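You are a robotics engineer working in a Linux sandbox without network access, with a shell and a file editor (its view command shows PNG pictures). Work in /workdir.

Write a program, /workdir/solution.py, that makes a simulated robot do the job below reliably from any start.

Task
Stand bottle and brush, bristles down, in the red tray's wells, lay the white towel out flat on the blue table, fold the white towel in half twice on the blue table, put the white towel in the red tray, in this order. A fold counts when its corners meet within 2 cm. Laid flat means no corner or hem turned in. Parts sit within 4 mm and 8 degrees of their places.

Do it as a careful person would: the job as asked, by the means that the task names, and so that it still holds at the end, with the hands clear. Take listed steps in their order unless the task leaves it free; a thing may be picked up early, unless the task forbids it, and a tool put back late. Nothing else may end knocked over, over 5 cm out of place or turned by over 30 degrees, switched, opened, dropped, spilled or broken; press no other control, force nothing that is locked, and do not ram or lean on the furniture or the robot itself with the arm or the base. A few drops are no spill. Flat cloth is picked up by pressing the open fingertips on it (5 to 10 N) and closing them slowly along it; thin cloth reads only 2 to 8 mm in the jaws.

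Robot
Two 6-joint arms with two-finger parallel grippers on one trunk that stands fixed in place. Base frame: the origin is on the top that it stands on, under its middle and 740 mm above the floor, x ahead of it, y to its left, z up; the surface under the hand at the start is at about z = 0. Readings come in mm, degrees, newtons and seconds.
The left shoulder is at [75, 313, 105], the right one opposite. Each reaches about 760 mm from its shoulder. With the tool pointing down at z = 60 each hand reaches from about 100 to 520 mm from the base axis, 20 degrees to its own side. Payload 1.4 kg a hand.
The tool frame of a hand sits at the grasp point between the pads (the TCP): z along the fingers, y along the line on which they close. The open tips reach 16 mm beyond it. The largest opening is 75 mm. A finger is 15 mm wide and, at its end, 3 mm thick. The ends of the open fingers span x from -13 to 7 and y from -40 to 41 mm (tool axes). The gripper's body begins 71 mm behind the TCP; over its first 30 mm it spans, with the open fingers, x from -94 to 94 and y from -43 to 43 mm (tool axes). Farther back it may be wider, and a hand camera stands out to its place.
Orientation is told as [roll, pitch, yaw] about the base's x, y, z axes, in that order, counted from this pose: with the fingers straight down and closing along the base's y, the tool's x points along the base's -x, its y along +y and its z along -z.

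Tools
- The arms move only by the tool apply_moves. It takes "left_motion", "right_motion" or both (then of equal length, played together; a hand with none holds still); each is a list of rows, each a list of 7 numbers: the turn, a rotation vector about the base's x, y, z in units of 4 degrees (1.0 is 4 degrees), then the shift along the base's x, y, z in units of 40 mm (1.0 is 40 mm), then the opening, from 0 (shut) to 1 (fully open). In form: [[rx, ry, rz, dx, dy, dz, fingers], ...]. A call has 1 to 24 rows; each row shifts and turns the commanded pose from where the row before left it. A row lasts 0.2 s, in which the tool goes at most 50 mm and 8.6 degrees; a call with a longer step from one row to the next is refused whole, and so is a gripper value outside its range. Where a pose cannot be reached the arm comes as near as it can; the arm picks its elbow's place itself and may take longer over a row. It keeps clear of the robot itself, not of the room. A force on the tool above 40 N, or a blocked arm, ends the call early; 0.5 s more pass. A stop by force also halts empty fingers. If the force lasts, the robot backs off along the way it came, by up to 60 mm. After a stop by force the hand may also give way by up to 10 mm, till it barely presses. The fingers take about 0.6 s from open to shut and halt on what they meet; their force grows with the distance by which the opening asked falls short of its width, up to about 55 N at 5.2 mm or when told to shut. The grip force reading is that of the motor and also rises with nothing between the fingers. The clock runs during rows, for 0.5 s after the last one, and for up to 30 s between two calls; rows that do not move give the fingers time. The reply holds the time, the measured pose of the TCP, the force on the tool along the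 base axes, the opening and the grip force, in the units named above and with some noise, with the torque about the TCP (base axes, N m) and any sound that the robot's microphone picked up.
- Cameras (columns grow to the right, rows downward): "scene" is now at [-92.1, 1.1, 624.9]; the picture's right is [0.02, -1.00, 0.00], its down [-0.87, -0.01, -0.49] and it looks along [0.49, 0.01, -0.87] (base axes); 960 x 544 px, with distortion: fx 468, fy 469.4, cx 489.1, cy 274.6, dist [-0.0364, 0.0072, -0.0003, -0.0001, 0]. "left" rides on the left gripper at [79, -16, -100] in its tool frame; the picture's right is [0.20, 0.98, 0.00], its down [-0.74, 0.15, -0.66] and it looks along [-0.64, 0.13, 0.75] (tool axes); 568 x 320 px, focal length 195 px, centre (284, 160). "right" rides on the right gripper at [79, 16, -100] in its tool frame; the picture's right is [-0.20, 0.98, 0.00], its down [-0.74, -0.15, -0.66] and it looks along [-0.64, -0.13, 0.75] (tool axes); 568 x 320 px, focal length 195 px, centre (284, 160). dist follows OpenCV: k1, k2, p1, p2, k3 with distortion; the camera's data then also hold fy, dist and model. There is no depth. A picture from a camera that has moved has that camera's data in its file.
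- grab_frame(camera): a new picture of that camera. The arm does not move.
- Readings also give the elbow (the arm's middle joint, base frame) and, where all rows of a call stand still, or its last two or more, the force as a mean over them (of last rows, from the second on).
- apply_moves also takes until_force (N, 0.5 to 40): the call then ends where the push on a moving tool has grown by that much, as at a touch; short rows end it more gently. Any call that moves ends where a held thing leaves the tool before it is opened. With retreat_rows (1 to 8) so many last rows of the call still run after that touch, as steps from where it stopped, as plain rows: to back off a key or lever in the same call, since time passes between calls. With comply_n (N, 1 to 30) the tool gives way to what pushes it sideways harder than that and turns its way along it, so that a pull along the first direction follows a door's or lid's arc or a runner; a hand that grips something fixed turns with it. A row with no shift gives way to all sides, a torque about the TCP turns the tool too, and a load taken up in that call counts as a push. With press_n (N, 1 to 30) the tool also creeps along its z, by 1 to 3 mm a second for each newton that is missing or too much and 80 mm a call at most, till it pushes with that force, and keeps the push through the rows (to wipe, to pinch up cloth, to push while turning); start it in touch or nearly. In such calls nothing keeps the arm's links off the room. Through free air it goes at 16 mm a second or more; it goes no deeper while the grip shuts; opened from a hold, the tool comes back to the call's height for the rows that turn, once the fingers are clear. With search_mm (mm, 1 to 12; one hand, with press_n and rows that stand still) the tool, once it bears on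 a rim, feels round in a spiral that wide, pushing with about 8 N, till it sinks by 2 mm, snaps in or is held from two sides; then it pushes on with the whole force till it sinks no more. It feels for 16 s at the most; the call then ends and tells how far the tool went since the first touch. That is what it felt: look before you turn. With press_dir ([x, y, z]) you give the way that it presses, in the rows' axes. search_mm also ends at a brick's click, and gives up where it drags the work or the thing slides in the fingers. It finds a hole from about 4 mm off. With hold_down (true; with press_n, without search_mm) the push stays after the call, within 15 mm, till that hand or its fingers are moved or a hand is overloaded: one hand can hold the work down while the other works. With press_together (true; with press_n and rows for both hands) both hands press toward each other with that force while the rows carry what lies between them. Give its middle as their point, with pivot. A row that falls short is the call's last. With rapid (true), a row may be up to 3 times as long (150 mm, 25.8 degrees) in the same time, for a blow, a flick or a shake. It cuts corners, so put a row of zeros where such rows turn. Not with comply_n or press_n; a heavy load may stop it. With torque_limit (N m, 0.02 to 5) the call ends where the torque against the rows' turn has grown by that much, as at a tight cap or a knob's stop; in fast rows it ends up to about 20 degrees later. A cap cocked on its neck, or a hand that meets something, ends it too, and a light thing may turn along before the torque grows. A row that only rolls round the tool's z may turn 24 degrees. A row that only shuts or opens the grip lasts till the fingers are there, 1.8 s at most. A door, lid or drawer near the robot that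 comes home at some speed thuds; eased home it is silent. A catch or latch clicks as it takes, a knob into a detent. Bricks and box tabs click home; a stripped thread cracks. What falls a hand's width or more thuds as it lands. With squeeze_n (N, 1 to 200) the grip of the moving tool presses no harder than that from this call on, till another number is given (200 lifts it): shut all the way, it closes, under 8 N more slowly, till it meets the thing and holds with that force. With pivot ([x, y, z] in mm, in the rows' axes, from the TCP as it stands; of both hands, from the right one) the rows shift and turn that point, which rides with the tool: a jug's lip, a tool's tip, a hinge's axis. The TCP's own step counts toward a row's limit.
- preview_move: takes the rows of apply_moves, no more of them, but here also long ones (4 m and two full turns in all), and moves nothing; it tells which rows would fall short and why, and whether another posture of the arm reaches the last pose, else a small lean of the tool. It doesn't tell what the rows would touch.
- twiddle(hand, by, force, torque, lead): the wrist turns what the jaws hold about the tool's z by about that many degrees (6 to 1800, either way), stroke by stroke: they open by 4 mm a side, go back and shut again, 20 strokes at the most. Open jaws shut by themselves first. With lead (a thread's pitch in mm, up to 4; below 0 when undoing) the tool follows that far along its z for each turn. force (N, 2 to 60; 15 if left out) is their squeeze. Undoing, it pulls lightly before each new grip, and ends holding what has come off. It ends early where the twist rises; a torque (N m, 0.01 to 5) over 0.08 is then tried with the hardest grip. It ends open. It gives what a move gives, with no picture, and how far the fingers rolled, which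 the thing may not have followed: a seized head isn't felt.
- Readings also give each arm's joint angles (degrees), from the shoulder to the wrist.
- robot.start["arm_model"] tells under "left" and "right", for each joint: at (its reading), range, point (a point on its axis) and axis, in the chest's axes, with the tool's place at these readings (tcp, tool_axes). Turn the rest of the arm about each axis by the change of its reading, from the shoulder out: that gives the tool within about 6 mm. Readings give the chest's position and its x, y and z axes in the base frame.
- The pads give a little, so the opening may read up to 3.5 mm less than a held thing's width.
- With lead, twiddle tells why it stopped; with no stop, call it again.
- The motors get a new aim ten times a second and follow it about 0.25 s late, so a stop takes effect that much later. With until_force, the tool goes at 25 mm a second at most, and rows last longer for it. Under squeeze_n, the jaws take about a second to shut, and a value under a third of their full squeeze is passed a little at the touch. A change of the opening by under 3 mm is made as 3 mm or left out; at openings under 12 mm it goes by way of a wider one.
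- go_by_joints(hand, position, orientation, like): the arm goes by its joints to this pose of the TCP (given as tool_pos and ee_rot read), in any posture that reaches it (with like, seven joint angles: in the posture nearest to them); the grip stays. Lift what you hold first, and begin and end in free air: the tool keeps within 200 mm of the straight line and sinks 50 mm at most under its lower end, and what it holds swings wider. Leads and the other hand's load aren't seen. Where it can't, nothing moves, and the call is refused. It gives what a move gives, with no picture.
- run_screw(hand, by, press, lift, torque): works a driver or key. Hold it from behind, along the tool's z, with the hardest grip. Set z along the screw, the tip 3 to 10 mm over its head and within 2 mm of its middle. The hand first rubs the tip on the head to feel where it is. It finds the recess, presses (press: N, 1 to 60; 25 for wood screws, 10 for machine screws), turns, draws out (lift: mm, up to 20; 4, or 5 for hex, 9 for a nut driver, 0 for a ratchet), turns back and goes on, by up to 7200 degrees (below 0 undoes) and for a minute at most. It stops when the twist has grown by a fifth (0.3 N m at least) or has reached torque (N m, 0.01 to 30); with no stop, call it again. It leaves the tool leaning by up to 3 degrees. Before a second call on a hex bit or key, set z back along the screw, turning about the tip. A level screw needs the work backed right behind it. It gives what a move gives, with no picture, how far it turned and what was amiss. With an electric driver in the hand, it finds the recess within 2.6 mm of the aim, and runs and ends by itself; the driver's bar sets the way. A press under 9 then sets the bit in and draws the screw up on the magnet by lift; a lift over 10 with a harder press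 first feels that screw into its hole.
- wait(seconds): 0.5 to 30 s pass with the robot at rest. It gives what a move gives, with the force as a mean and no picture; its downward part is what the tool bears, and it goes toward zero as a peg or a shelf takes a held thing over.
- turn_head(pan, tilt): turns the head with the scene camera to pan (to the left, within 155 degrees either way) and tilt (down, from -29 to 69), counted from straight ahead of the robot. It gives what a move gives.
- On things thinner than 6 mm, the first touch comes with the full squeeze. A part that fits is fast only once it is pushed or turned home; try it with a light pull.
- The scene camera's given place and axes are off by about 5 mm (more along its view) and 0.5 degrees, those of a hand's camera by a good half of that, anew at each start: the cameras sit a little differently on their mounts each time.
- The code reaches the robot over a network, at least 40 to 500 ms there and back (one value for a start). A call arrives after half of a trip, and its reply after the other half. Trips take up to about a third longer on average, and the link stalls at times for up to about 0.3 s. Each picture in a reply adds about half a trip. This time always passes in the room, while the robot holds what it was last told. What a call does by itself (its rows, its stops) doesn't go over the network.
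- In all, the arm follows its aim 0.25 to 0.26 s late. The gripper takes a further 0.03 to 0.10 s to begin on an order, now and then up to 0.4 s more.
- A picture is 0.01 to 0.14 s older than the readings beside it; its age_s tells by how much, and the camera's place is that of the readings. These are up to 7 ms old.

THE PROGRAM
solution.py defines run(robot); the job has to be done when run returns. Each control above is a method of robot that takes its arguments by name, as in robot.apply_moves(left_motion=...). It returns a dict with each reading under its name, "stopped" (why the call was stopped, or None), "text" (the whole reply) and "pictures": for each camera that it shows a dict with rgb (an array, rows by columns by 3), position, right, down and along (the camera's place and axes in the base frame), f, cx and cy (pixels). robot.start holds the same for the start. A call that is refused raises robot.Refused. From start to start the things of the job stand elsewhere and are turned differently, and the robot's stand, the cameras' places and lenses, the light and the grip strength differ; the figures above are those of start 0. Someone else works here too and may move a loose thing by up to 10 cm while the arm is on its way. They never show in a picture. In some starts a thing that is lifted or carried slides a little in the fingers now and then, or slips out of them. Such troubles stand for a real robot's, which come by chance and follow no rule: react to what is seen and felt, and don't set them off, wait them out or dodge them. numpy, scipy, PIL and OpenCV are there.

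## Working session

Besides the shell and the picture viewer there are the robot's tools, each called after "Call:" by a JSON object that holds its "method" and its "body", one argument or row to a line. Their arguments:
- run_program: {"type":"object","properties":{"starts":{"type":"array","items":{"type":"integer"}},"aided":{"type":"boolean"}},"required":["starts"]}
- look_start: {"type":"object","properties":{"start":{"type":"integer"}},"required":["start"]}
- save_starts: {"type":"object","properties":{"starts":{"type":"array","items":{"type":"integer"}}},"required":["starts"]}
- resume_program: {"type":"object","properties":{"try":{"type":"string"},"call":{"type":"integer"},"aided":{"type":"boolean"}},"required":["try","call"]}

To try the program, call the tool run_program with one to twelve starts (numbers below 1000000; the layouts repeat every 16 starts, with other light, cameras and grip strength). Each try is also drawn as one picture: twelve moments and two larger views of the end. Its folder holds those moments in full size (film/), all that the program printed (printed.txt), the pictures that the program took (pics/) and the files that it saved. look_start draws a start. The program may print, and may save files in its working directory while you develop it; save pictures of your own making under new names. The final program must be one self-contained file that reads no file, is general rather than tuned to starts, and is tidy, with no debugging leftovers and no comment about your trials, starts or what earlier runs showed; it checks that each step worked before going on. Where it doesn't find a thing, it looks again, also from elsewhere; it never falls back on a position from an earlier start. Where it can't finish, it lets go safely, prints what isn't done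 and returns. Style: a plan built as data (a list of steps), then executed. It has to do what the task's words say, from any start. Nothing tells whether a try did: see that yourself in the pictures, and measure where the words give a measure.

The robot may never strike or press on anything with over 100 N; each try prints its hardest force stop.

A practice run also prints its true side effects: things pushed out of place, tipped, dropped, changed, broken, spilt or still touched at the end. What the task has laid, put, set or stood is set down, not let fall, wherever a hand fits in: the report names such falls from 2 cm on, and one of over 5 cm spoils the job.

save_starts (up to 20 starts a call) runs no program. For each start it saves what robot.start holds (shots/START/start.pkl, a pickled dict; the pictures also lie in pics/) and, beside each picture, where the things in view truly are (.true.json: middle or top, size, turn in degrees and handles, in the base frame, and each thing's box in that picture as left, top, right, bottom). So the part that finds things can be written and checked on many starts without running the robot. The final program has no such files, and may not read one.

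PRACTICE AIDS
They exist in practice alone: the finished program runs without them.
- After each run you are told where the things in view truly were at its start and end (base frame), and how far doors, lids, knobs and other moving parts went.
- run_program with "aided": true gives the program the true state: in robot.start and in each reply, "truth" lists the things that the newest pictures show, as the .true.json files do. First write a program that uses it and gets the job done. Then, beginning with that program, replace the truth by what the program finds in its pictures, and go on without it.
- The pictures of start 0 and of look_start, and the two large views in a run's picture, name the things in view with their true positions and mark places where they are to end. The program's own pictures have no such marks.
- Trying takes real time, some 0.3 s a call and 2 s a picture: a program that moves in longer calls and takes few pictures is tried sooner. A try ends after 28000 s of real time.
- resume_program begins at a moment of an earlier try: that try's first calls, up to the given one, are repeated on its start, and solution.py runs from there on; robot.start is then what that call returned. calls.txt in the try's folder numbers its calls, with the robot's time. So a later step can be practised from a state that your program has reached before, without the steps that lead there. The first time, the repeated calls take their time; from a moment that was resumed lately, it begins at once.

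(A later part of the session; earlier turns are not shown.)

```bash
cd /workdir && ls && wc -l src/*.py && cat src/i_cloth.py
```

```text
dev
final_072.py
pics
runs
shots
solution.py
src
src_028
src_029
src_030
src_036
src_043
src_047
src_048
src_051
src_070
src_071
start0
  131 src/a_geom.py
  148 src/b_rig.py
   68 src/c_view.py
  119 src/d_shapes.py
  108 src/e_find.py
   50 src/f_cell.py
  330 src/g_parts.py
  149 src/h_towel.py
  436 src/i_cloth.py
   74 src/z_plan.py
 1613 total
# ---------------------------------------------------------------- handling the towel

# The opening to begin with, the inner fingertip's depth from the hem, the fingers' tilt toward the cloth, the push,
# and how well the hand's picture has to agree with the towel's outline.
Pinch = namedtuple("Pinch", "gap depth tilt force agreement")
FINE_PINCH, FIRM_PINCH = Pinch(32, 17, 17, 4, 0.72), Pinch(34, 18, 12, 5, 0.72)
MIDDLING_PINCH, DEEP_PINCH = Pinch(42, 27, 9, 5, 0.68), Pinch(50, 34, 10, 7, 0.5)
INWARD = {"left": -1, "right": 1}


def lowest_tip(rotation, gap):
    """How far the lower fingertip lies under the tool's point."""
    return abs(rotation[2, 1]) * gap / 2 - rotation[2] @ BETWEEN_TIPS


def tool_pose(hand, tips, rotation):
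    """The pose that has the fingertips at a point, with the rotation or as near to it as the arm allows."""
    rotation = within_reach(hand, tips - rotation @ BETWEEN_TIPS + 8 * UP, rotation)
    return tips - rotation @ BETWEEN_TIPS, rotation


def touch_down(rig, hand, force):
    rig.nudge({hand: UP * (lowest_tip(rig.rotation(hand), rig.gap[hand]) + 5 - rig.position(hand)[2])},
              pace=6, until_force=12)
    rig.press([hand], force)
    if rig.position(hand)[2] - lowest_tip(rig.rotation(hand), rig.gap[hand]) > 26:
        raise Trouble("the fingers have not come down to the table")


def pinch(cell, hand, towel, spot, aside, inward, yaw, style, hover=30.0, trust=(40, 40), error=0.0):
    """Pinch up the hem at aside from a spot of the outline; gives what seen_by_hand made of that spot.

    The spot is moved by the error already known, then by the hand's own sighting: by trust at most, along the hem
    and across it.
    """
    rig, spot = cell.rig, spot + error
    place = at_height(spot + aside + inward * style.depth / 2, hover + 25)
    outward = level(place - ARM_FOOT[hand])

    def pose(spot, twist):
        rotation = leaned(hand, place + 12 * outward, pointing(facing(yaw + twist), inward, style.tilt),
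                          outward - min(outward @ inward, 0) * inward)
        if rotation is None or -rotation[2, 2] < np.cos(np.radians(58)):
            raise Trouble("the towel is out of reach")
        inner_tip = rotation @ (BETWEEN_TIPS + [0, np.sign(rotation[:, 1] @ inward) * style.gap / 2, 0])
        return at_height(spot + aside + inward * style.depth - turn(-UP * twist) @ inner_tip,
                         hover + lowest_tip(rotation, style.gap)), rotation

    rig.travel({hand: pose(spot, 0)}, gap=style.gap)
    rig.settle({hand: pose(spot, 0)[0]}, 4.0)
    if all(rig.gap.values()):
        still_there(cell, towel)
    seen, twist = seen_by_hand(cell, hand, towel.moved(error), spot, style.agreement)
    spot = spot + sum(way * np.clip((seen - spot) @ way, -most, most)
                      for way, most in zip((left_of(inward), inward), trust))
    rig.go(hand, *pose(spot, twist), pace=20)
    rig.settle({hand: pose(spot, twist)[0]}, 1.5)
    touch_down(rig, hand, style.force)
    SHOW('pressed', [hand])  #D
    count, still = int(style.gap / 8), (0 * UP, 0 * UP)
    closing = [(0 * UP, inward * 0.45 * style.gap / count, style.gap * (1 - row / count))
               for row in range(1, count + 1)]
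    rig.play({hand: [(*still, style.gap)] * 2 + closing + [(*still, 0)] * 3},
             press_n=style.force, press_dir=[0, 0, -1], squeeze_n=200)
    rig.fingers([hand], 0)
    rig.lift_off([hand])
    SHOW('pinched', [hand])  #D
    if rig.opening(hand) < 1.2:
        raise Trouble("the fingers have taken too little of the towel")
    return spot, twist


def carry(rig, paths, pace):
    if not rig.move(paths, pace=pace):
        raise Trouble("a hand was stopped while it carried the towel")
    still_holding(rig, paths)


def slide(cell, towel, spots, ways):
    """Press on the cloth at a spot for each hand and slide it along the table."""
    rig, hovers = cell.rig, {}
    for hand, yaw in zip(HANDS, (-120, -45)):
        farther = max(spots[hand], spots[hand] + ways[hand], key=lambda spot: span(spot - ARM_FOOT[hand]))
        hovers[hand] = tool_pose(hand, spots[hand] + 40 * UP, tool_pose(hand, farther + 40 * UP, facing(yaw))[1])
    rig.travel(hovers, gap=16)
    rig.settle({hand: hovers[hand][0] for hand in HANDS}, 4.0)
    still_there(cell, towel)
    for hand in HANDS:
        rig.nudge({hand: UP * (12 - rig.fingertips(hand)[2])}, pace=6, until_force=12)
    rig.press(HANDS, 5)
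    SHOW('slide')  #D
    rig.nudge(ways, pace=12, press_n=5, press_dir=[0, 0, -1])
    SHOW('slid'); NOTE('ways', *ways.values())  #D
    rig.lift_off(HANDS)
    rig.shift(HANDS, 40 * UP, pace=20)


def towel_lane(cell, margin=23):
    """The y of the towel's left and right end where it lies between the tray and the blue table's right edge."""
    right = cell.table[0, 1] + margin
    return {"left": right + TOWEL_LENGTH, "right": right}


def nearest_hem(y, spare=0.0):
    """The least x at which the right hand can still work at a hem, with so much room to spare."""
    foot_x, foot_y, _ = ARM_FOOT["right"]
    return max(172.0 + spare, foot_x + np.sqrt(max((150 + spare) ** 2 - (y - foot_y) ** 2, 0)))


# ---------------------------------------------------------------- laying it flat

def take_long_edge(cell, towel):
    """Pull the towel's left edge straight by its far corner, then take its near corner too."""
    rig = cell.rig
    corner, _, back = towel.corner(heading(45))
    pinch(cell, "right", towel, corner, 40 * back, left_of(back), bearing(-back), DEEP_PINCH, hover=40, trust=(10, 10))
    start = rig.position("right")
    pulled = np.array([615.0, min(start[1], -110.0), 60.0])
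    trailing = towel.corner(heading(140))[0]
    trailing = pulled + min(span(trailing - pulled), 385) * level(trailing - pulled)
    edge = -np.degrees(np.arcsin(np.clip((trailing[1] + 220) / 350, 0.5, 0.75)))
    swung = np.minimum(at_height(trailing + 350 * heading(edge), 70), pulled[0])
    carry(rig, {"right": [(start + 25 * UP, rig.rotation("right")), (pulled, facing(0)), (swung, facing(-30))]}, 15)

    for _ in range(5):
        towel = survey_towel(cell, ["left"])
        corner, _, short_edge = towel.corner(heading(edge + 140))
        crowding = corner[1] + 45 - cell.in_tray([0, -165, 0])[1]
        if crowding > 0:
            carry(rig, {"right": [(rig.position("right") + heading(-62) * (1.6 * crowding + 15), facing(-30))]}, 15)
            continue
        try:
            pinch(cell, "left", towel, corner, 14 * left_of(short_edge), short_edge, bearing(short_edge) + 90,
                  DEEP_PINCH)
            return
        except Trouble:
            rig.withdraw(["left"])
    carry(rig, {"right": [(np.array([240.0, -180.0, 70.0]), facing(0))]}, 15)
    raise Trouble("the towel's second corner could not be taken")


def take_near_corners(cell, towel, ahead, styles):
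    """Pinch both near corners with the first style that holds; gives where each hand saw its corner, and its twist."""
    sightings = {}
    for hand, aside in zip(HANDS, (-13, 17)):
        for style in styles:
            try:
                sightings[hand] = pinch(cell, hand, towel, towel.near[hand], aside * left_of(ahead), ahead,
                                        bearing(ahead) - 90, style)
                break
            except Trouble:
                if cell.rig.gap[hand] or style is styles[-1]:
                    raise
                cell.rig.withdraw([hand])
    return sightings


def lay_towel(cell, margins, lag):
    """Hang the towel up by the held edge and lay it down away from the robot, the left hand behind by lag.

    The loose hem is first dragged a little way, which pulls it out where it has landed tucked under.
    """
    rig, lane = cell.rig, towel_lane(cell)
    rows = {hand: lane[hand] + INWARD[hand] * margins[hand] for hand in HANDS}
    nearest = next(x for x in range(185, 300, 5)
                   if leaned("right", np.array([x, rows["right"], 325]), facing(-90)) is not None)
    hung = {"left": np.array([nearest - lag, rows["left"], 325]), "right": np.array([nearest, rows["right"], 325])}

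    held = {hand: rig.position(hand) for hand in HANDS}
    yaws = {hand: yaw_of(rig.rotation(hand)) for hand in HANDS}
    first, last = (points["right"] - points["left"] for points in (held, hung))
    centre, goal = held["left"] + first / 2, np.array([340, hung["left"][1] + last[1] / 2, 325])
    paths = {hand: [] for hand in HANDS}
    for share in np.arange(1, 9) / 8:
        half = heading(bearing(first) * (1 - share) + bearing(last) * share) \
            * (span(first) * (1 - share) + span(last) * share) / 2
        point = centre + (goal - centre) * [share, share, share ** 0.6]
        for hand in HANDS:
            paths[hand].append((point + INWARD[hand] * half, facing(yaws[hand] * (1 - share) - 90 * share)))
    carry(rig, paths, 25)

    cell.look('scene')  #D
    stations = ((60, 330), (0, 325), (5, 288), (45, 271), (103, 256),
                (148, 216), (203, 153), (256, 88), (296, 48), (328, 35))
    carry(rig, {hand: [(at_height(hung[hand] + [x, 0, 0], z), facing(-90)) for x, z in stations] for hand in HANDS}, 19)
    SHOW('laid')  #D
    rig.fingers(HANDS, 45, rows=2)
    rig.shift(HANDS, [22, 0, 5], 70 * UP, pace=14)


def smooth_towel(cell, towel):
    """Draw the towel square and taut by two corners."""
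    lane, nearest = towel_lane(cell), min(corner[0] for corner in towel.near.values())
    least = nearest_hem(lane["right"], 16)
    if nearest > least + 8:
        corners, outward, x = towel.near, -towel.ahead, max(min(nearest - 35, 220), least)
    else:
        corners, outward = towel.far, towel.ahead
        x = min(max(max(corner[0] for corner in towel.far.values()) + 20, least + TOWEL_WIDTH + 10), 535)
    slide(cell, towel, {hand: corners[hand] - 30 * outward + 32 * INWARD[hand] * towel.left for hand in HANDS},
          {hand: np.array([x, lane[hand] - 4 * INWARD[hand], 0]) - corners[hand] for hand in HANDS})


def flatten_towel(cell):
    """Spread a crumpled towel; smooth one that is laid out, or turn it over where smoothing is not enough."""
    towel = survey_towel(cell)
    spread, before, cell.towel_was = towel.area / TOWEL_LENGTH / TOWEL_WIDTH, cell.towel_was, None
    if spread < 0.78 or towel.lengths().min() < 0.8 * TOWEL_LENGTH:
        take_long_edge(cell, towel)
        lay_towel(cell, {"left": 18, "right": 36}, 55 if cell.rig.opening("left") > 3.9 else 12)
        cell.towel_was = "laid"
    elif before == "smoothed" and not towel.is_flat() or before == "laid" and spread < 0.93:
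        take_near_corners(cell, towel, towel.ahead, (MIDDLING_PINCH, DEEP_PINCH))
        lay_towel(cell, {"left": 12, "right": 12}, 5)
        cell.towel_was = "laid"
    else:
        smooth_towel(cell, towel)
        cell.towel_was = "smoothed"


def towel_lies_flat(cell):
    """Flat, all on the blue table, and with room for a hand at both near corners."""
    towel = survey_towel(cell)
    NOTE('flat', towel.lengths(), towel.depths(), towel.is_flat(), round(towel.area / TOWEL_LENGTH / TOWEL_WIDTH, 3))  #D
    return (towel.is_flat() and over_table(towel.outline, cell.table, 3).all() and abs(bearing(towel.ahead)) < 5
            and towel.near["left"][1] < cell.in_tray([0, -165, 0])[1] - 18
            and towel.near["right"][0] > nearest_hem(towel.near["right"][1], 6))


# ---------------------------------------------------------------- folding and stowing it

def fold_away(cell):
    """First fold: both hands lay the near corners on the far ones.

    They stop short by the lip that unrolls from the fingers. The upper layer is laid a little to the right,
    for it comes out longer on the inside of the second fold.
    """
    rig, towel = cell.rig, survey_towel(cell)
    ahead = level(sum(towel.far.values()) - sum(towel.near.values()))
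    inward = {hand: INWARD[hand] * left_of(ahead) for hand in HANDS}
    offsets = {"left": 29.5 * inward["left"] - 9.5 * ahead, "right": 8.5 * inward["right"] - 8 * ahead}
    room = min(towel.near["right"][0] - nearest_hem(towel.near["right"][1]), towel.near["left"][0] - 160)
    pull = -ahead * np.clip(room, 8, 85)
    starts, far, twists = {}, {}, {}
    sightings = take_near_corners(cell, towel, ahead, (FINE_PINCH, FIRM_PINCH, MIDDLING_PINCH))
    for hand, (near, twists[hand]) in sightings.items():
        starts[hand] = near + (offsets[hand] @ inward[hand]) * inward[hand] + pull
        far[hand] = towel.far[hand] + near - towel.near[hand] + pull
        NOTE('held', hand, rig.fingertips(hand) - near)  #D
    cell.look('scene')  #D

    def pose(hand, share, z):
        tips = at_height(starts[hand] + share * (far[hand] + offsets[hand] - starts[hand]), z)
        position, rotation = tool_pose(hand, tips, facing(bearing(ahead) - 90 + twists[hand]))
        return position + UP * share * sag(rotation), rotation

    def arc(*stations):
        return {hand: [pose(hand, *station) for station in stations] for hand in HANDS}

    def sight():
        far.update({hand: corner_seen(cell, hand, far[hand], ahead, inward[hand]) for hand in HANDS})

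    def miss(hand):
        return (far[hand] + offsets[hand] - rig.fingertips(hand)) @ ahead

    def close_in(share, z, within):
        carry(rig, arc((share, z)), 10)
        rig.settle({hand: pose(hand, share, z)[0] for hand in HANDS}, within)

    carry(rig, arc((0.0, 16)), 8)
    SHOW('pulled'); cell.look('scene')  #D
    carry(rig, arc((0.08, 45), (0.28, 88), (0.5, 103), (0.7, 84), (0.8, 58), (0.86, 44)), 16)
    sight()
    close_in(0.965, 30, 2.0)
    sight()
    close_in(1.0, 20, 1.5)
    sight()
    with suppress(Trouble):
        way = level(rig.rotation("left")[:, 1])
        hem = cloth_beyond(cell.look("left"), rig.fingertips("left") - 16 * UP + 16 * left_of(way), way)
        lip = 14 + np.clip(8 * (rig.opening("left") - 2.3), -4, 4)
        NOTE('hem', hem, lip, round(miss('left'), 1))  #D
        far["left"] = far["left"] + ahead * np.clip(hem - lip - miss("left"), -8, 8)
    if max(abs(miss(hand)) for hand in HANDS) > 1.5:
        NOTE('chase')  #D
        carry(rig, arc((1.0, 34)), 10)
        close_in(1.0, 20, 1.2)
    SHOW('over'); NOTE('tips', rig.fingertips('left'), rig.fingertips('right')); cell.look('left'); cell.look('right'); cell.look('scene')  #D
    rig.play({hand: [(0 * UP, 4 * ahead, gap) for gap in (14, 28)] for hand in HANDS})
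    rig.shift(HANDS, 14 * ahead + 6 * UP, 70 * UP, pace=12)


def folded_to(cell, length, depth):
    towel = survey_towel(cell)
    NOTE('size', towel.lengths(), towel.depths())  #D
    return towel.measures(length, depth)


def draw_strip(cell):
    """Slide the folded strip in line with the tray, with room for a hand between them."""
    towel, lane = survey_towel(cell), towel_lane(cell, 18)
    length, back = towel.lengths().mean(), towel.depths().mean() / 2 - 38
    ends = {hand: (towel.near[hand] + towel.far[hand]) / 2 for hand in HANDS}
    goals = {hand: np.array([cell.tray[0][0] - 3, lane["right"] + length * (hand == "left"), 0]) for hand in HANDS}
    along = level(ends["left"] - ends["right"])
    spots = {hand: ends[hand] + 60 * INWARD[hand] * along + back * left_of(along) for hand in HANDS}
    slide(cell, towel, spots, {hand: goals[hand] + [-back, 60 * INWARD[hand], 0] - spots[hand] for hand in HANDS})


def strip_in_line(cell):
    towel = survey_towel(cell)
    ends = {hand: (towel.near[hand] + towel.far[hand]) / 2 for hand in HANDS}
    NOTE('in line', *ends.values())  #D
    return (towel.measures(TOWEL_LENGTH, TOWEL_WIDTH / 2) and over_table(towel.outline, cell.table, 0).all()
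            and all(abs(end[0] - cell.tray[0][0]) < 24 for end in ends.values())
            and ends["left"][1] < cell.in_tray([0, -165, 0])[1] - 36)


def fold_across(cell):
    """Second fold: the right hand lays the strip's left end on its right end, crease on crease."""
    rig, towel = cell.rig, survey_towel(cell)
    across = level(towel.far["right"] + towel.near["right"] - towel.far["left"] - towel.near["left"])
    ahead, grip = left_of(across), 80
    marks, middles = {}, {}
    for hand, outward in (("left", -across), ("right", across)):
        crease = towel.edge(towel.near[hand] + 40 * ahead - 35 * outward, -ahead)
        marks[hand], middles[hand] = (towel.edge(crease + depth * ahead, outward) for depth in (20, grip))

    def pose(tips, twist, tilt, lean=0.0):
        return tool_pose("right", tips, pointing(pointing(facing(bearing(ahead) + twist), ahead, lean), -across, tilt))

    def sight(end, tilt):
        rig.travel({"right": pose(marks[end] + 10 * ahead + 36 * UP, 0, tilt)}, gap=12)
        seen, twist = seen_by_hand(cell, "right", towel, marks[end])
        return seen - marks[end], twist

    def reach(tips, twist):
        rig.go("right", *pose(tips, twist, 40), pace=10)
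        rig.settle({"right": pose(tips, twist, 40)[0]}, 1.2)

    end_error, last_twist = sight("right", 40)
    target, last_twist = middles["right"] + end_error - ahead - 9 * across + 26 * UP, last_twist - 7
    reach(target, last_twist)
    beyond = cloth_beyond(cell.look("right"), at_height(rig.fingertips("right"), 8) - 8.5 * ahead, across)
    NOTE('dry', beyond, rig.fingertips('right') - target)  #D
    target = target + across * ((rig.fingertips("right") - target) @ across + beyond - 9)
    error = sight("left", -MIDDLING_PINCH.tilt)[0]
    source, twist = pinch(cell, "right", towel, middles["left"], 0 * UP, across, bearing(ahead), MIDDLING_PINCH,
                          hover=34, trust=(0, 20), error=error)
    start, lean = rig.fingertips("right"), max(np.degrees(np.arcsin(rig.rotation("right")[:, 2] @ ahead)) - 3, 0)
    target = target + 0.6 * lean * (ahead + across) + 0.4 * ahead * ((source - middles["left"] - end_error) @ ahead)
    NOTE('held', start - source); cell.look('scene')  #D

    def arc(*stations):
        return {"right": [pose(at_height(start + share * (target - start), z), twist + share * (last_twist - twist),
                               tilt, lean) for share, z, tilt in stations]}

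    carry(rig, arc((0.08, 62, -8), (0.28, 127, 0), (0.5, 156, 15), (0.7, 137, 30), (0.86, 96, 40), (0.94, 56, 40)), 16)
    SHOW('short', ['right']); cell.look('scene'); cell.look('right')  #D
    carry(rig, arc((1.0, 26, 40)), 10)
    rig.settle({"right": arc((1.0, 26, 40))["right"][0][0]}, 1.2)
    SHOW('over', ['right']); NOTE('tips', rig.fingertips('right'), target); cell.look('right'); cell.look('scene')  #D
    rig.fingers(["right"], 22, rows=2)
    rig.shift(["right"], 25 * across + 15 * UP, 10 * across + 55 * UP, pace=12)


def scoop_crease(cell, towel, crease):
    """Slide the left hand's lower finger under the packet's crease and close on all its layers."""
    rig, inward, gap = cell.rig, -towel.left, 54
    rotation = pointing(facing(bearing(towel.ahead)), inward, 63)
    hover = crease - 42 * inward + 25 * UP - rotation @ (BETWEEN_TIPS + [0, gap / 2, 0])
    rig.travel({"left": (hover, rotation)}, gap=gap)
    rig.settle({"left": hover}, 2.5)
    still_there(cell, towel)
    touch_down(rig, "left", 4)
    floor = rig.position("left")[2]
    rig.lift_off(["left"], 2)
    for way in (17, 22):
        rig.nudge({"left": way * inward}, pace=7.5)
        rig.bear_down("left", 2, floor + 2.5, rows=4)
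    if rig.position("left")[2] > floor + 4.5:
        raise Trouble("the finger has not come down beside the crease")
    rig.nudge({"left": 15 * inward + 2 * UP}, pace=5)
    SHOW('under', ['left']); cell.look('left')  #D
    openings = *range(gap - 4, 20, -4), 14, 7, 0, 0
    rig.play({"left": [(0 * UP, -1.2 * UP * (20 < opening < 46), opening) for opening in openings]})


def nip_crease(cell, crease):
    """Take the packet's crease from above, as is needed where it lies by or in the tray."""
    rig = cell.rig
    if cell.from_tray(crease)[1] > 70:
        raise Trouble("no hand fits between the towel and the wells")
    rig.travel({"left": tool_pose("left", crease + cell.tray_shift + [0, -10, 80], facing(0))}, gap=44)
    rig.nudge({"left": -55 * UP}, pace=6, until_force=12)
    rig.press(["left"], 5, rows=10)
    rig.fingers(["left"], 0, rows=7, press_n=5, press_dir=[0, 0, -1])
    rig.fingers(["left"], 0, rows=2)


def stow_towel(cell):
    """Take the packet by its crease and draw it over the rim into the tray, until its open end is inside too."""
    rig, towel = cell.rig, survey_towel(cell)
    crease = towel.edge((sum(towel.near.values()) + sum(towel.far.values())) / 4, towel.left)
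    if cell.from_tray(crease)[1] < -320:
        scoop_crease(cell, towel, crease)
    else:
        nip_crease(cell, crease)
    rig.lift_off(["left"])
    SHOW('crease', ['left']); cell.look('scene'); cell.look('left')  #D
    still_holding(rig, ["left"])

    def poses(*stations):
        return [(cell.in_tray([0, y, z]) + cell.tray_shift, pointing(facing(0), heading(-90), tilt))
                for y, z, tilt in stations if y > min(cell.from_tray(crease)[1], 10)]

    lifted = rig.position("left") + [0, 25, 28], pointing(rig.rotation("left"), heading(90), 13)
    carry(rig, {"left": [lifted] + poses((-250, 85, 35), (-180, 125, 25), (-80, 135, 10))}, 14)
    SHOW('raised', ['left']); cell.look('scene')  #D
    carry(rig, {"left": poses((-45, 134, 3), (-20, 130, 0), (8, 88, 0), (30, 46, 0))}, 14)
    end = 30.0
    for _ in range(2):
        end = np.clip(end - 136 - packet_end(cell), end, 82)
        NOTE('more', end - 30)  #D
        carry(rig, {"left": poses((end, 46, -0.6 * max(end - 42, 0)))}, 10)
    SHOW('stowed', ['left']); cell.look('scene')  #D
    rig.fingers(["left"], 36)
    rig.shift(["left"], [0, min(32 - end, -10), 90], pace=15)


def towel_in_tray(cell):
    outline = cell.from_tray(survey_towel(cell).outline)
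    NOTE('in tray', outline.min(0), outline.max(0))  #D
    return bool(np.all((outline[:, :2] > [-110, -163]) & (outline[:, :2] < [130, 112])))
```

```bash
cd /workdir && cat src/h_towel.py src/z_plan.py
```

```text
# ---------------------------------------------------------------- seeing the towel

TOWEL_LENGTH, TOWEL_WIDTH = 420.0, 295.0


class Towel:
    """The towel's outline on the table, clockwise from above, as the scene camera sees it."""

    def __init__(self, outline):
        outline = outline[::-1] if cv2.contourArea(outline[:, :2].astype(np.float32), True) > 0 else outline
        self.outline = along_loop(outline, outline[:, :2], 1.0)[0]
        flat = self.outline[:, :2].astype(np.float32)
        self.area = cv2.contourArea(flat)
        self.ahead = heading(wrapped(cv2.minAreaRect(flat)[2], 90))
        self.left = left_of(self.ahead)
        self.far, self.near = ({hand: self.corner(way * self.ahead + side * self.left)[0]
                                for hand, side in zip(HANDS, (1, -1))} for way in (1, -1))

    def corner(self, direction):
        """The outline's outermost point toward a direction, and the ways along the outline from it."""
        index = int(np.argmax(self.outline @ direction))
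        run = lambda steps: np.take(self.outline, index + steps, 0, mode="wrap")
        return (at_height(run(0), 0), *(level(run(way * 110) - run(way * 20)) for way in (1, -1)))

    def edge(self, inside, direction):
        """Where the outline lies from a point within it toward a direction."""
        offsets = self.outline - at_height(inside, self.outline[0, 2])
        beside = (abs(offsets @ left_of(direction)) < 12) & (offsets @ direction > 0)
        if not beside.any():
            raise Trouble("the towel has not the shape that it should have")
        return at_height(inside, 0) + direction * np.median(offsets[beside] @ direction)

    def moved(self, shift):
        return Towel(self.outline + shift)

    def lengths(self):
        """From left to right, at the near and at the far edge."""
        return np.array([span(row["left"] - row["right"]) for row in (self.near, self.far)])

    def depths(self):
        """From near to far, at the left and at the right end."""
        return np.array([span(self.far[hand] - self.near[hand]) for hand in HANDS])

    def measures(self, length, depth):
        """Whether the outline has about this size; a bulging crease looks wider than it is."""
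        excess = np.r_[self.lengths() - length, self.depths() - depth]
        return bool(np.all((excess > -30) & (excess < 42)))

    def is_flat(self):
        """A turned-in corner or hem, or a ruck, shortens a side or takes from the area."""
        lengths, depths = self.lengths(), self.depths()
        return (self.area > 0.957 * TOWEL_LENGTH * TOWEL_WIDTH and np.ptp(lengths) < 27 and np.ptp(depths) < 20
                and 0.95 < depths.min() / lengths.max() * TOWEL_LENGTH / TOWEL_WIDTH < 1.1)


def find_towel(view, table, arms=()):
    """The largest white patch on the table; arms are points along the upper arms, which are white too."""
    white = view.mask("white") * (view.light > 0.25)
    for point in arms:
        radius = 42 * view.focal[0] / max((point - view.origin) @ view.axes[2], 100)
        cv2.circle(white, tuple(int(pixel) for pixel in view.project(point)), int(radius), 0, -1)
    points = grid(table[0] + [40, 2], table[1] + [25, 0], 1.0, 5)
    bright = np.pad(despeckled(sample(white, view.project(points)) > 0.5, 5), 20)
    padded = cv2.morphologyEx(bright, cv2.MORPH_CLOSE, cv2.getStructuringElement(cv2.MORPH_ELLIPSE, (17, 17)))
    patches = blobs(padded[20:-20, 20:-20], 8000)
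    if not patches:
        return None
    contour = max(cv2.findContours(patches[0].astype(np.uint8), cv2.RETR_EXTERNAL, cv2.CHAIN_APPROX_NONE)[0], key=len)
    contour = cv2.approxPolyDP(contour, 1.0, True)[:, 0]
    return Towel(points[contour[:, 1], contour[:, 0]])


def survey_towel(cell, hands=HANDS):
    """The towel as it is seen with these hands parked."""
    cell.park(hands)
    arms = [point for hand in hands
            for point in np.linspace(ARM_FOOT[hand] + 105 * UP, cell.rig.now[hand + "_elbow"], 20)]
    return cell.survey(lambda view: find_towel(view, cell.table, arms), "towel", park=False)


def still_there(cell, towel):
    """Make sure that the bare table does not show where the towel lay."""
    view, ways = cell.look("scene"), np.roll(towel.outline, -12, 0) - np.roll(towel.outline, 12, 0)
    inside = towel.outline[None] - 9 * np.array([left_of(level(way)) for way in ways])
    bare = sample(view.mask("table") * (1 - view.mask("white")) * (view.light > -0.35), view.project(inside))
    NOTE('still there', round(float(bare.mean()), 3))  #D
    if bare.mean() > 0.12:
        raise Trouble("the towel has been moved")


def packet_end(cell):
    """The y, in the tray's axes, at which the white of the packet begins."""
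    view, points = cell.look("scene"), grid((-60, -230), (60, -60), 2.0, 18)
    white = despeckled(sample(view.mask("white"), view.project(cell.tray[0] + points @ cell.tray[1].T)) > 0.5, 5)
    return points[white.mean(1) > 0.25, 0, 1].min(initial=-60)


def corner_seen(cell, hand, guess, ahead, inward):
    """The end of the far hem near a guess, as a hand sees it."""
    view, points = cell.look(hand), grid(guess - 50, guess + 50, 0.5, 4 + sag(cell.rig.rotation(hand)))
    white = view.mask("white")
    bare_beyond = sample(view.mask("table") * (1 - white), view.project(points + 6 * ahead))
    patches = blobs(despeckled(sample(white, view.project(points)) * bare_beyond > 0.5, 3), 150)
    if not patches:
        return guess
    corner = at_height(points[patches[0]][np.argmax(points[patches[0]] @ (ahead - inward))], 0)
    NOTE('corner', hand, guess, corner - guess)  #D
    return corner if abs(corner - guess).max() < 45 else guess


def cloth_beyond(view, start, way):
    """How far the cloth reaches from a point in a direction."""
    steps = np.arange(-8, 45, 0.5)
    points = start + steps[:, None, None] * way + np.arange(-4.5, 5)[:, None] * left_of(way)
    bare = np.mean(sample(view.red - view.blue, view.project(points)) < 0.25, 1) > 0.5
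    if not bare.any():
        raise Trouble("the towel's edge is not where it was")
    return steps[bare].min()


def seen_by_hand(cell, hand, towel, spot, least=0.72):
    """Where a spot of the towel's outline lies for a hand, and by how much that hand must turn to be true to it."""
    view, half, slack = cell.look(hand), 70, 40
    marks = view.mask("white") - view.mask("table") * (1 - view.mask("white"))
    around = grid(spot - half - slack, spot + half + slack - 0.5, 1.0, 0)
    known = np.where(over_table(around, cell.table, 4), -1, around[..., 1] < cell.table[0, 1] - 14).astype(np.float32)
    cv2.fillPoly(known, [np.round(towel.outline[:, :2] - around[0, 0, :2]).astype(np.int32)], 1)
    window = grid((-half, -half), (half, half), 1.0, 4)
    weight = np.exp(-np.sum(window[..., :2] ** 2, 2) / 2 / 34 ** 2)
    steps = -grid((-slack, -slack), (slack + 1, slack + 1), 1.0, 0)
    seen = spot
    for _ in range(2):
        fits = []
        for twist in range(-10, 11, 2):
            points = seen + window @ turn(UP * twist).T
            patch = (sample(marks, view.project(points)) * weight).astype(np.float32)
            match = cv2.matchTemplate(known, patch, cv2.TM_CCORR) / (abs(patch).sum() + 1e-6)
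            places = seen + steps @ turn(UP * twist).T
            merit = match - 3e-5 * np.sum((places - spot) ** 2, 2) - 1e-4 * twist ** 2
            best = np.unravel_index(np.argmax(merit), merit.shape)
            fits.append((merit[best], match[best], places[best], twist))
        _, agreement, seen, twist = max(fits, key=lambda fit: fit[0])
    NOTE('hand sees', hand, spot, seen - spot, twist, round(agreement, 2))  #D
    if agreement < least:
        raise Trouble("the towel is not where it was")
    tool = at_height(cell.rig.position(hand), 0)
    return tool + turn(-UP * twist) @ (seen - tool), twist




# ---------------------------------------------------------------- the plan

# A step that builds on the one before is tried again only while that one's result still holds.
Step = namedtuple("Step", "name act worked tries builds_on_last")
PLAN = [
    Step("stand the bottle in its well",
         lambda cell: stand_part(cell, "bottle"), lambda cell: part_stands(cell, "bottle"), 8, False),
    Step("stand the brush in its well",
         lambda cell: stand_part(cell, "brush"), lambda cell: part_stands(cell, "brush"), 8, False),
    Step("lay the towel out flat", flatten_towel, towel_lies_flat, 12, False),
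    Step("fold the towel in half",
         fold_away, lambda cell: folded_to(cell, TOWEL_LENGTH, TOWEL_WIDTH / 2), 4, True),
    Step("draw the folded towel in line with the tray", draw_strip, strip_in_line, 5, True),
    Step("fold the towel in half again",
         fold_across, lambda cell: folded_to(cell, TOWEL_LENGTH / 2, TOWEL_WIDTH / 2), 4, True),
    Step("put the towel in the tray", stow_towel, towel_in_tray, 3, False),
]


def let_go(cell):
    """Set down whatever the hands hold, and take them away."""
    rig = cell.rig
    for hand in HANDS:
        if rig.gap[hand] == 0:
            rig.fingers([hand], 0, rows=2)
            if rig.opening(hand) > 12:
                rig.bear_down(hand, 4, floor=45)
            elif rig.opening(hand) > EMPTY:
                x, y, _ = rig.position(hand)
                rig.go(hand, [min(x, cell.table[1, 0] - 60), y, 40], pace=10, until_force=12)
    rig.withdraw(HANDS)


def attempt(cell, step):
    try:
        NOTE('STEP', step.act.__name__); _WATCH[0] = step.name.split()[2] if 'stand' in step.name else 'towel'  #D
        step.act(cell)
    except (Trouble, cell.robot.Refused) as trouble:
        print(f"{step.name}: {trouble}")
        SHOW('trouble')  #D
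        with suppress(Trouble, cell.robot.Refused):
            let_go(cell)


def holds(cell, step):
    try:
        return step.worked(cell)
    except (Trouble, cell.robot.Refused) as trouble:
        print(f"{step.name}: {trouble}")
        return False


def can_begin(cell, index):
    return not PLAN[index].builds_on_last or holds(cell, PLAN[index - 1])


def run(robot):
    cell, index, tries_left = Cell(robot), 0, [step.tries for step in PLAN]
    while index < len(PLAN) and tries_left[index]:
        tries_left[index] -= 1
        attempt(cell, PLAN[index])
        NOTE('CHECK', PLAN[index].name)  #D
        if holds(cell, PLAN[index]):
            index += 1
        elif not can_begin(cell, index):
            if not can_begin(cell, index - 1):
                break
            index -= 1
    undone = [step for step in PLAN[:min(index, len(PARTS))] if not holds(cell, step)] + PLAN[index:]
    if undone:
        print("Not done:", "; ".join(step.name for step in undone))
    NOTE('STEP end'); cell.look('scene')  #D
```

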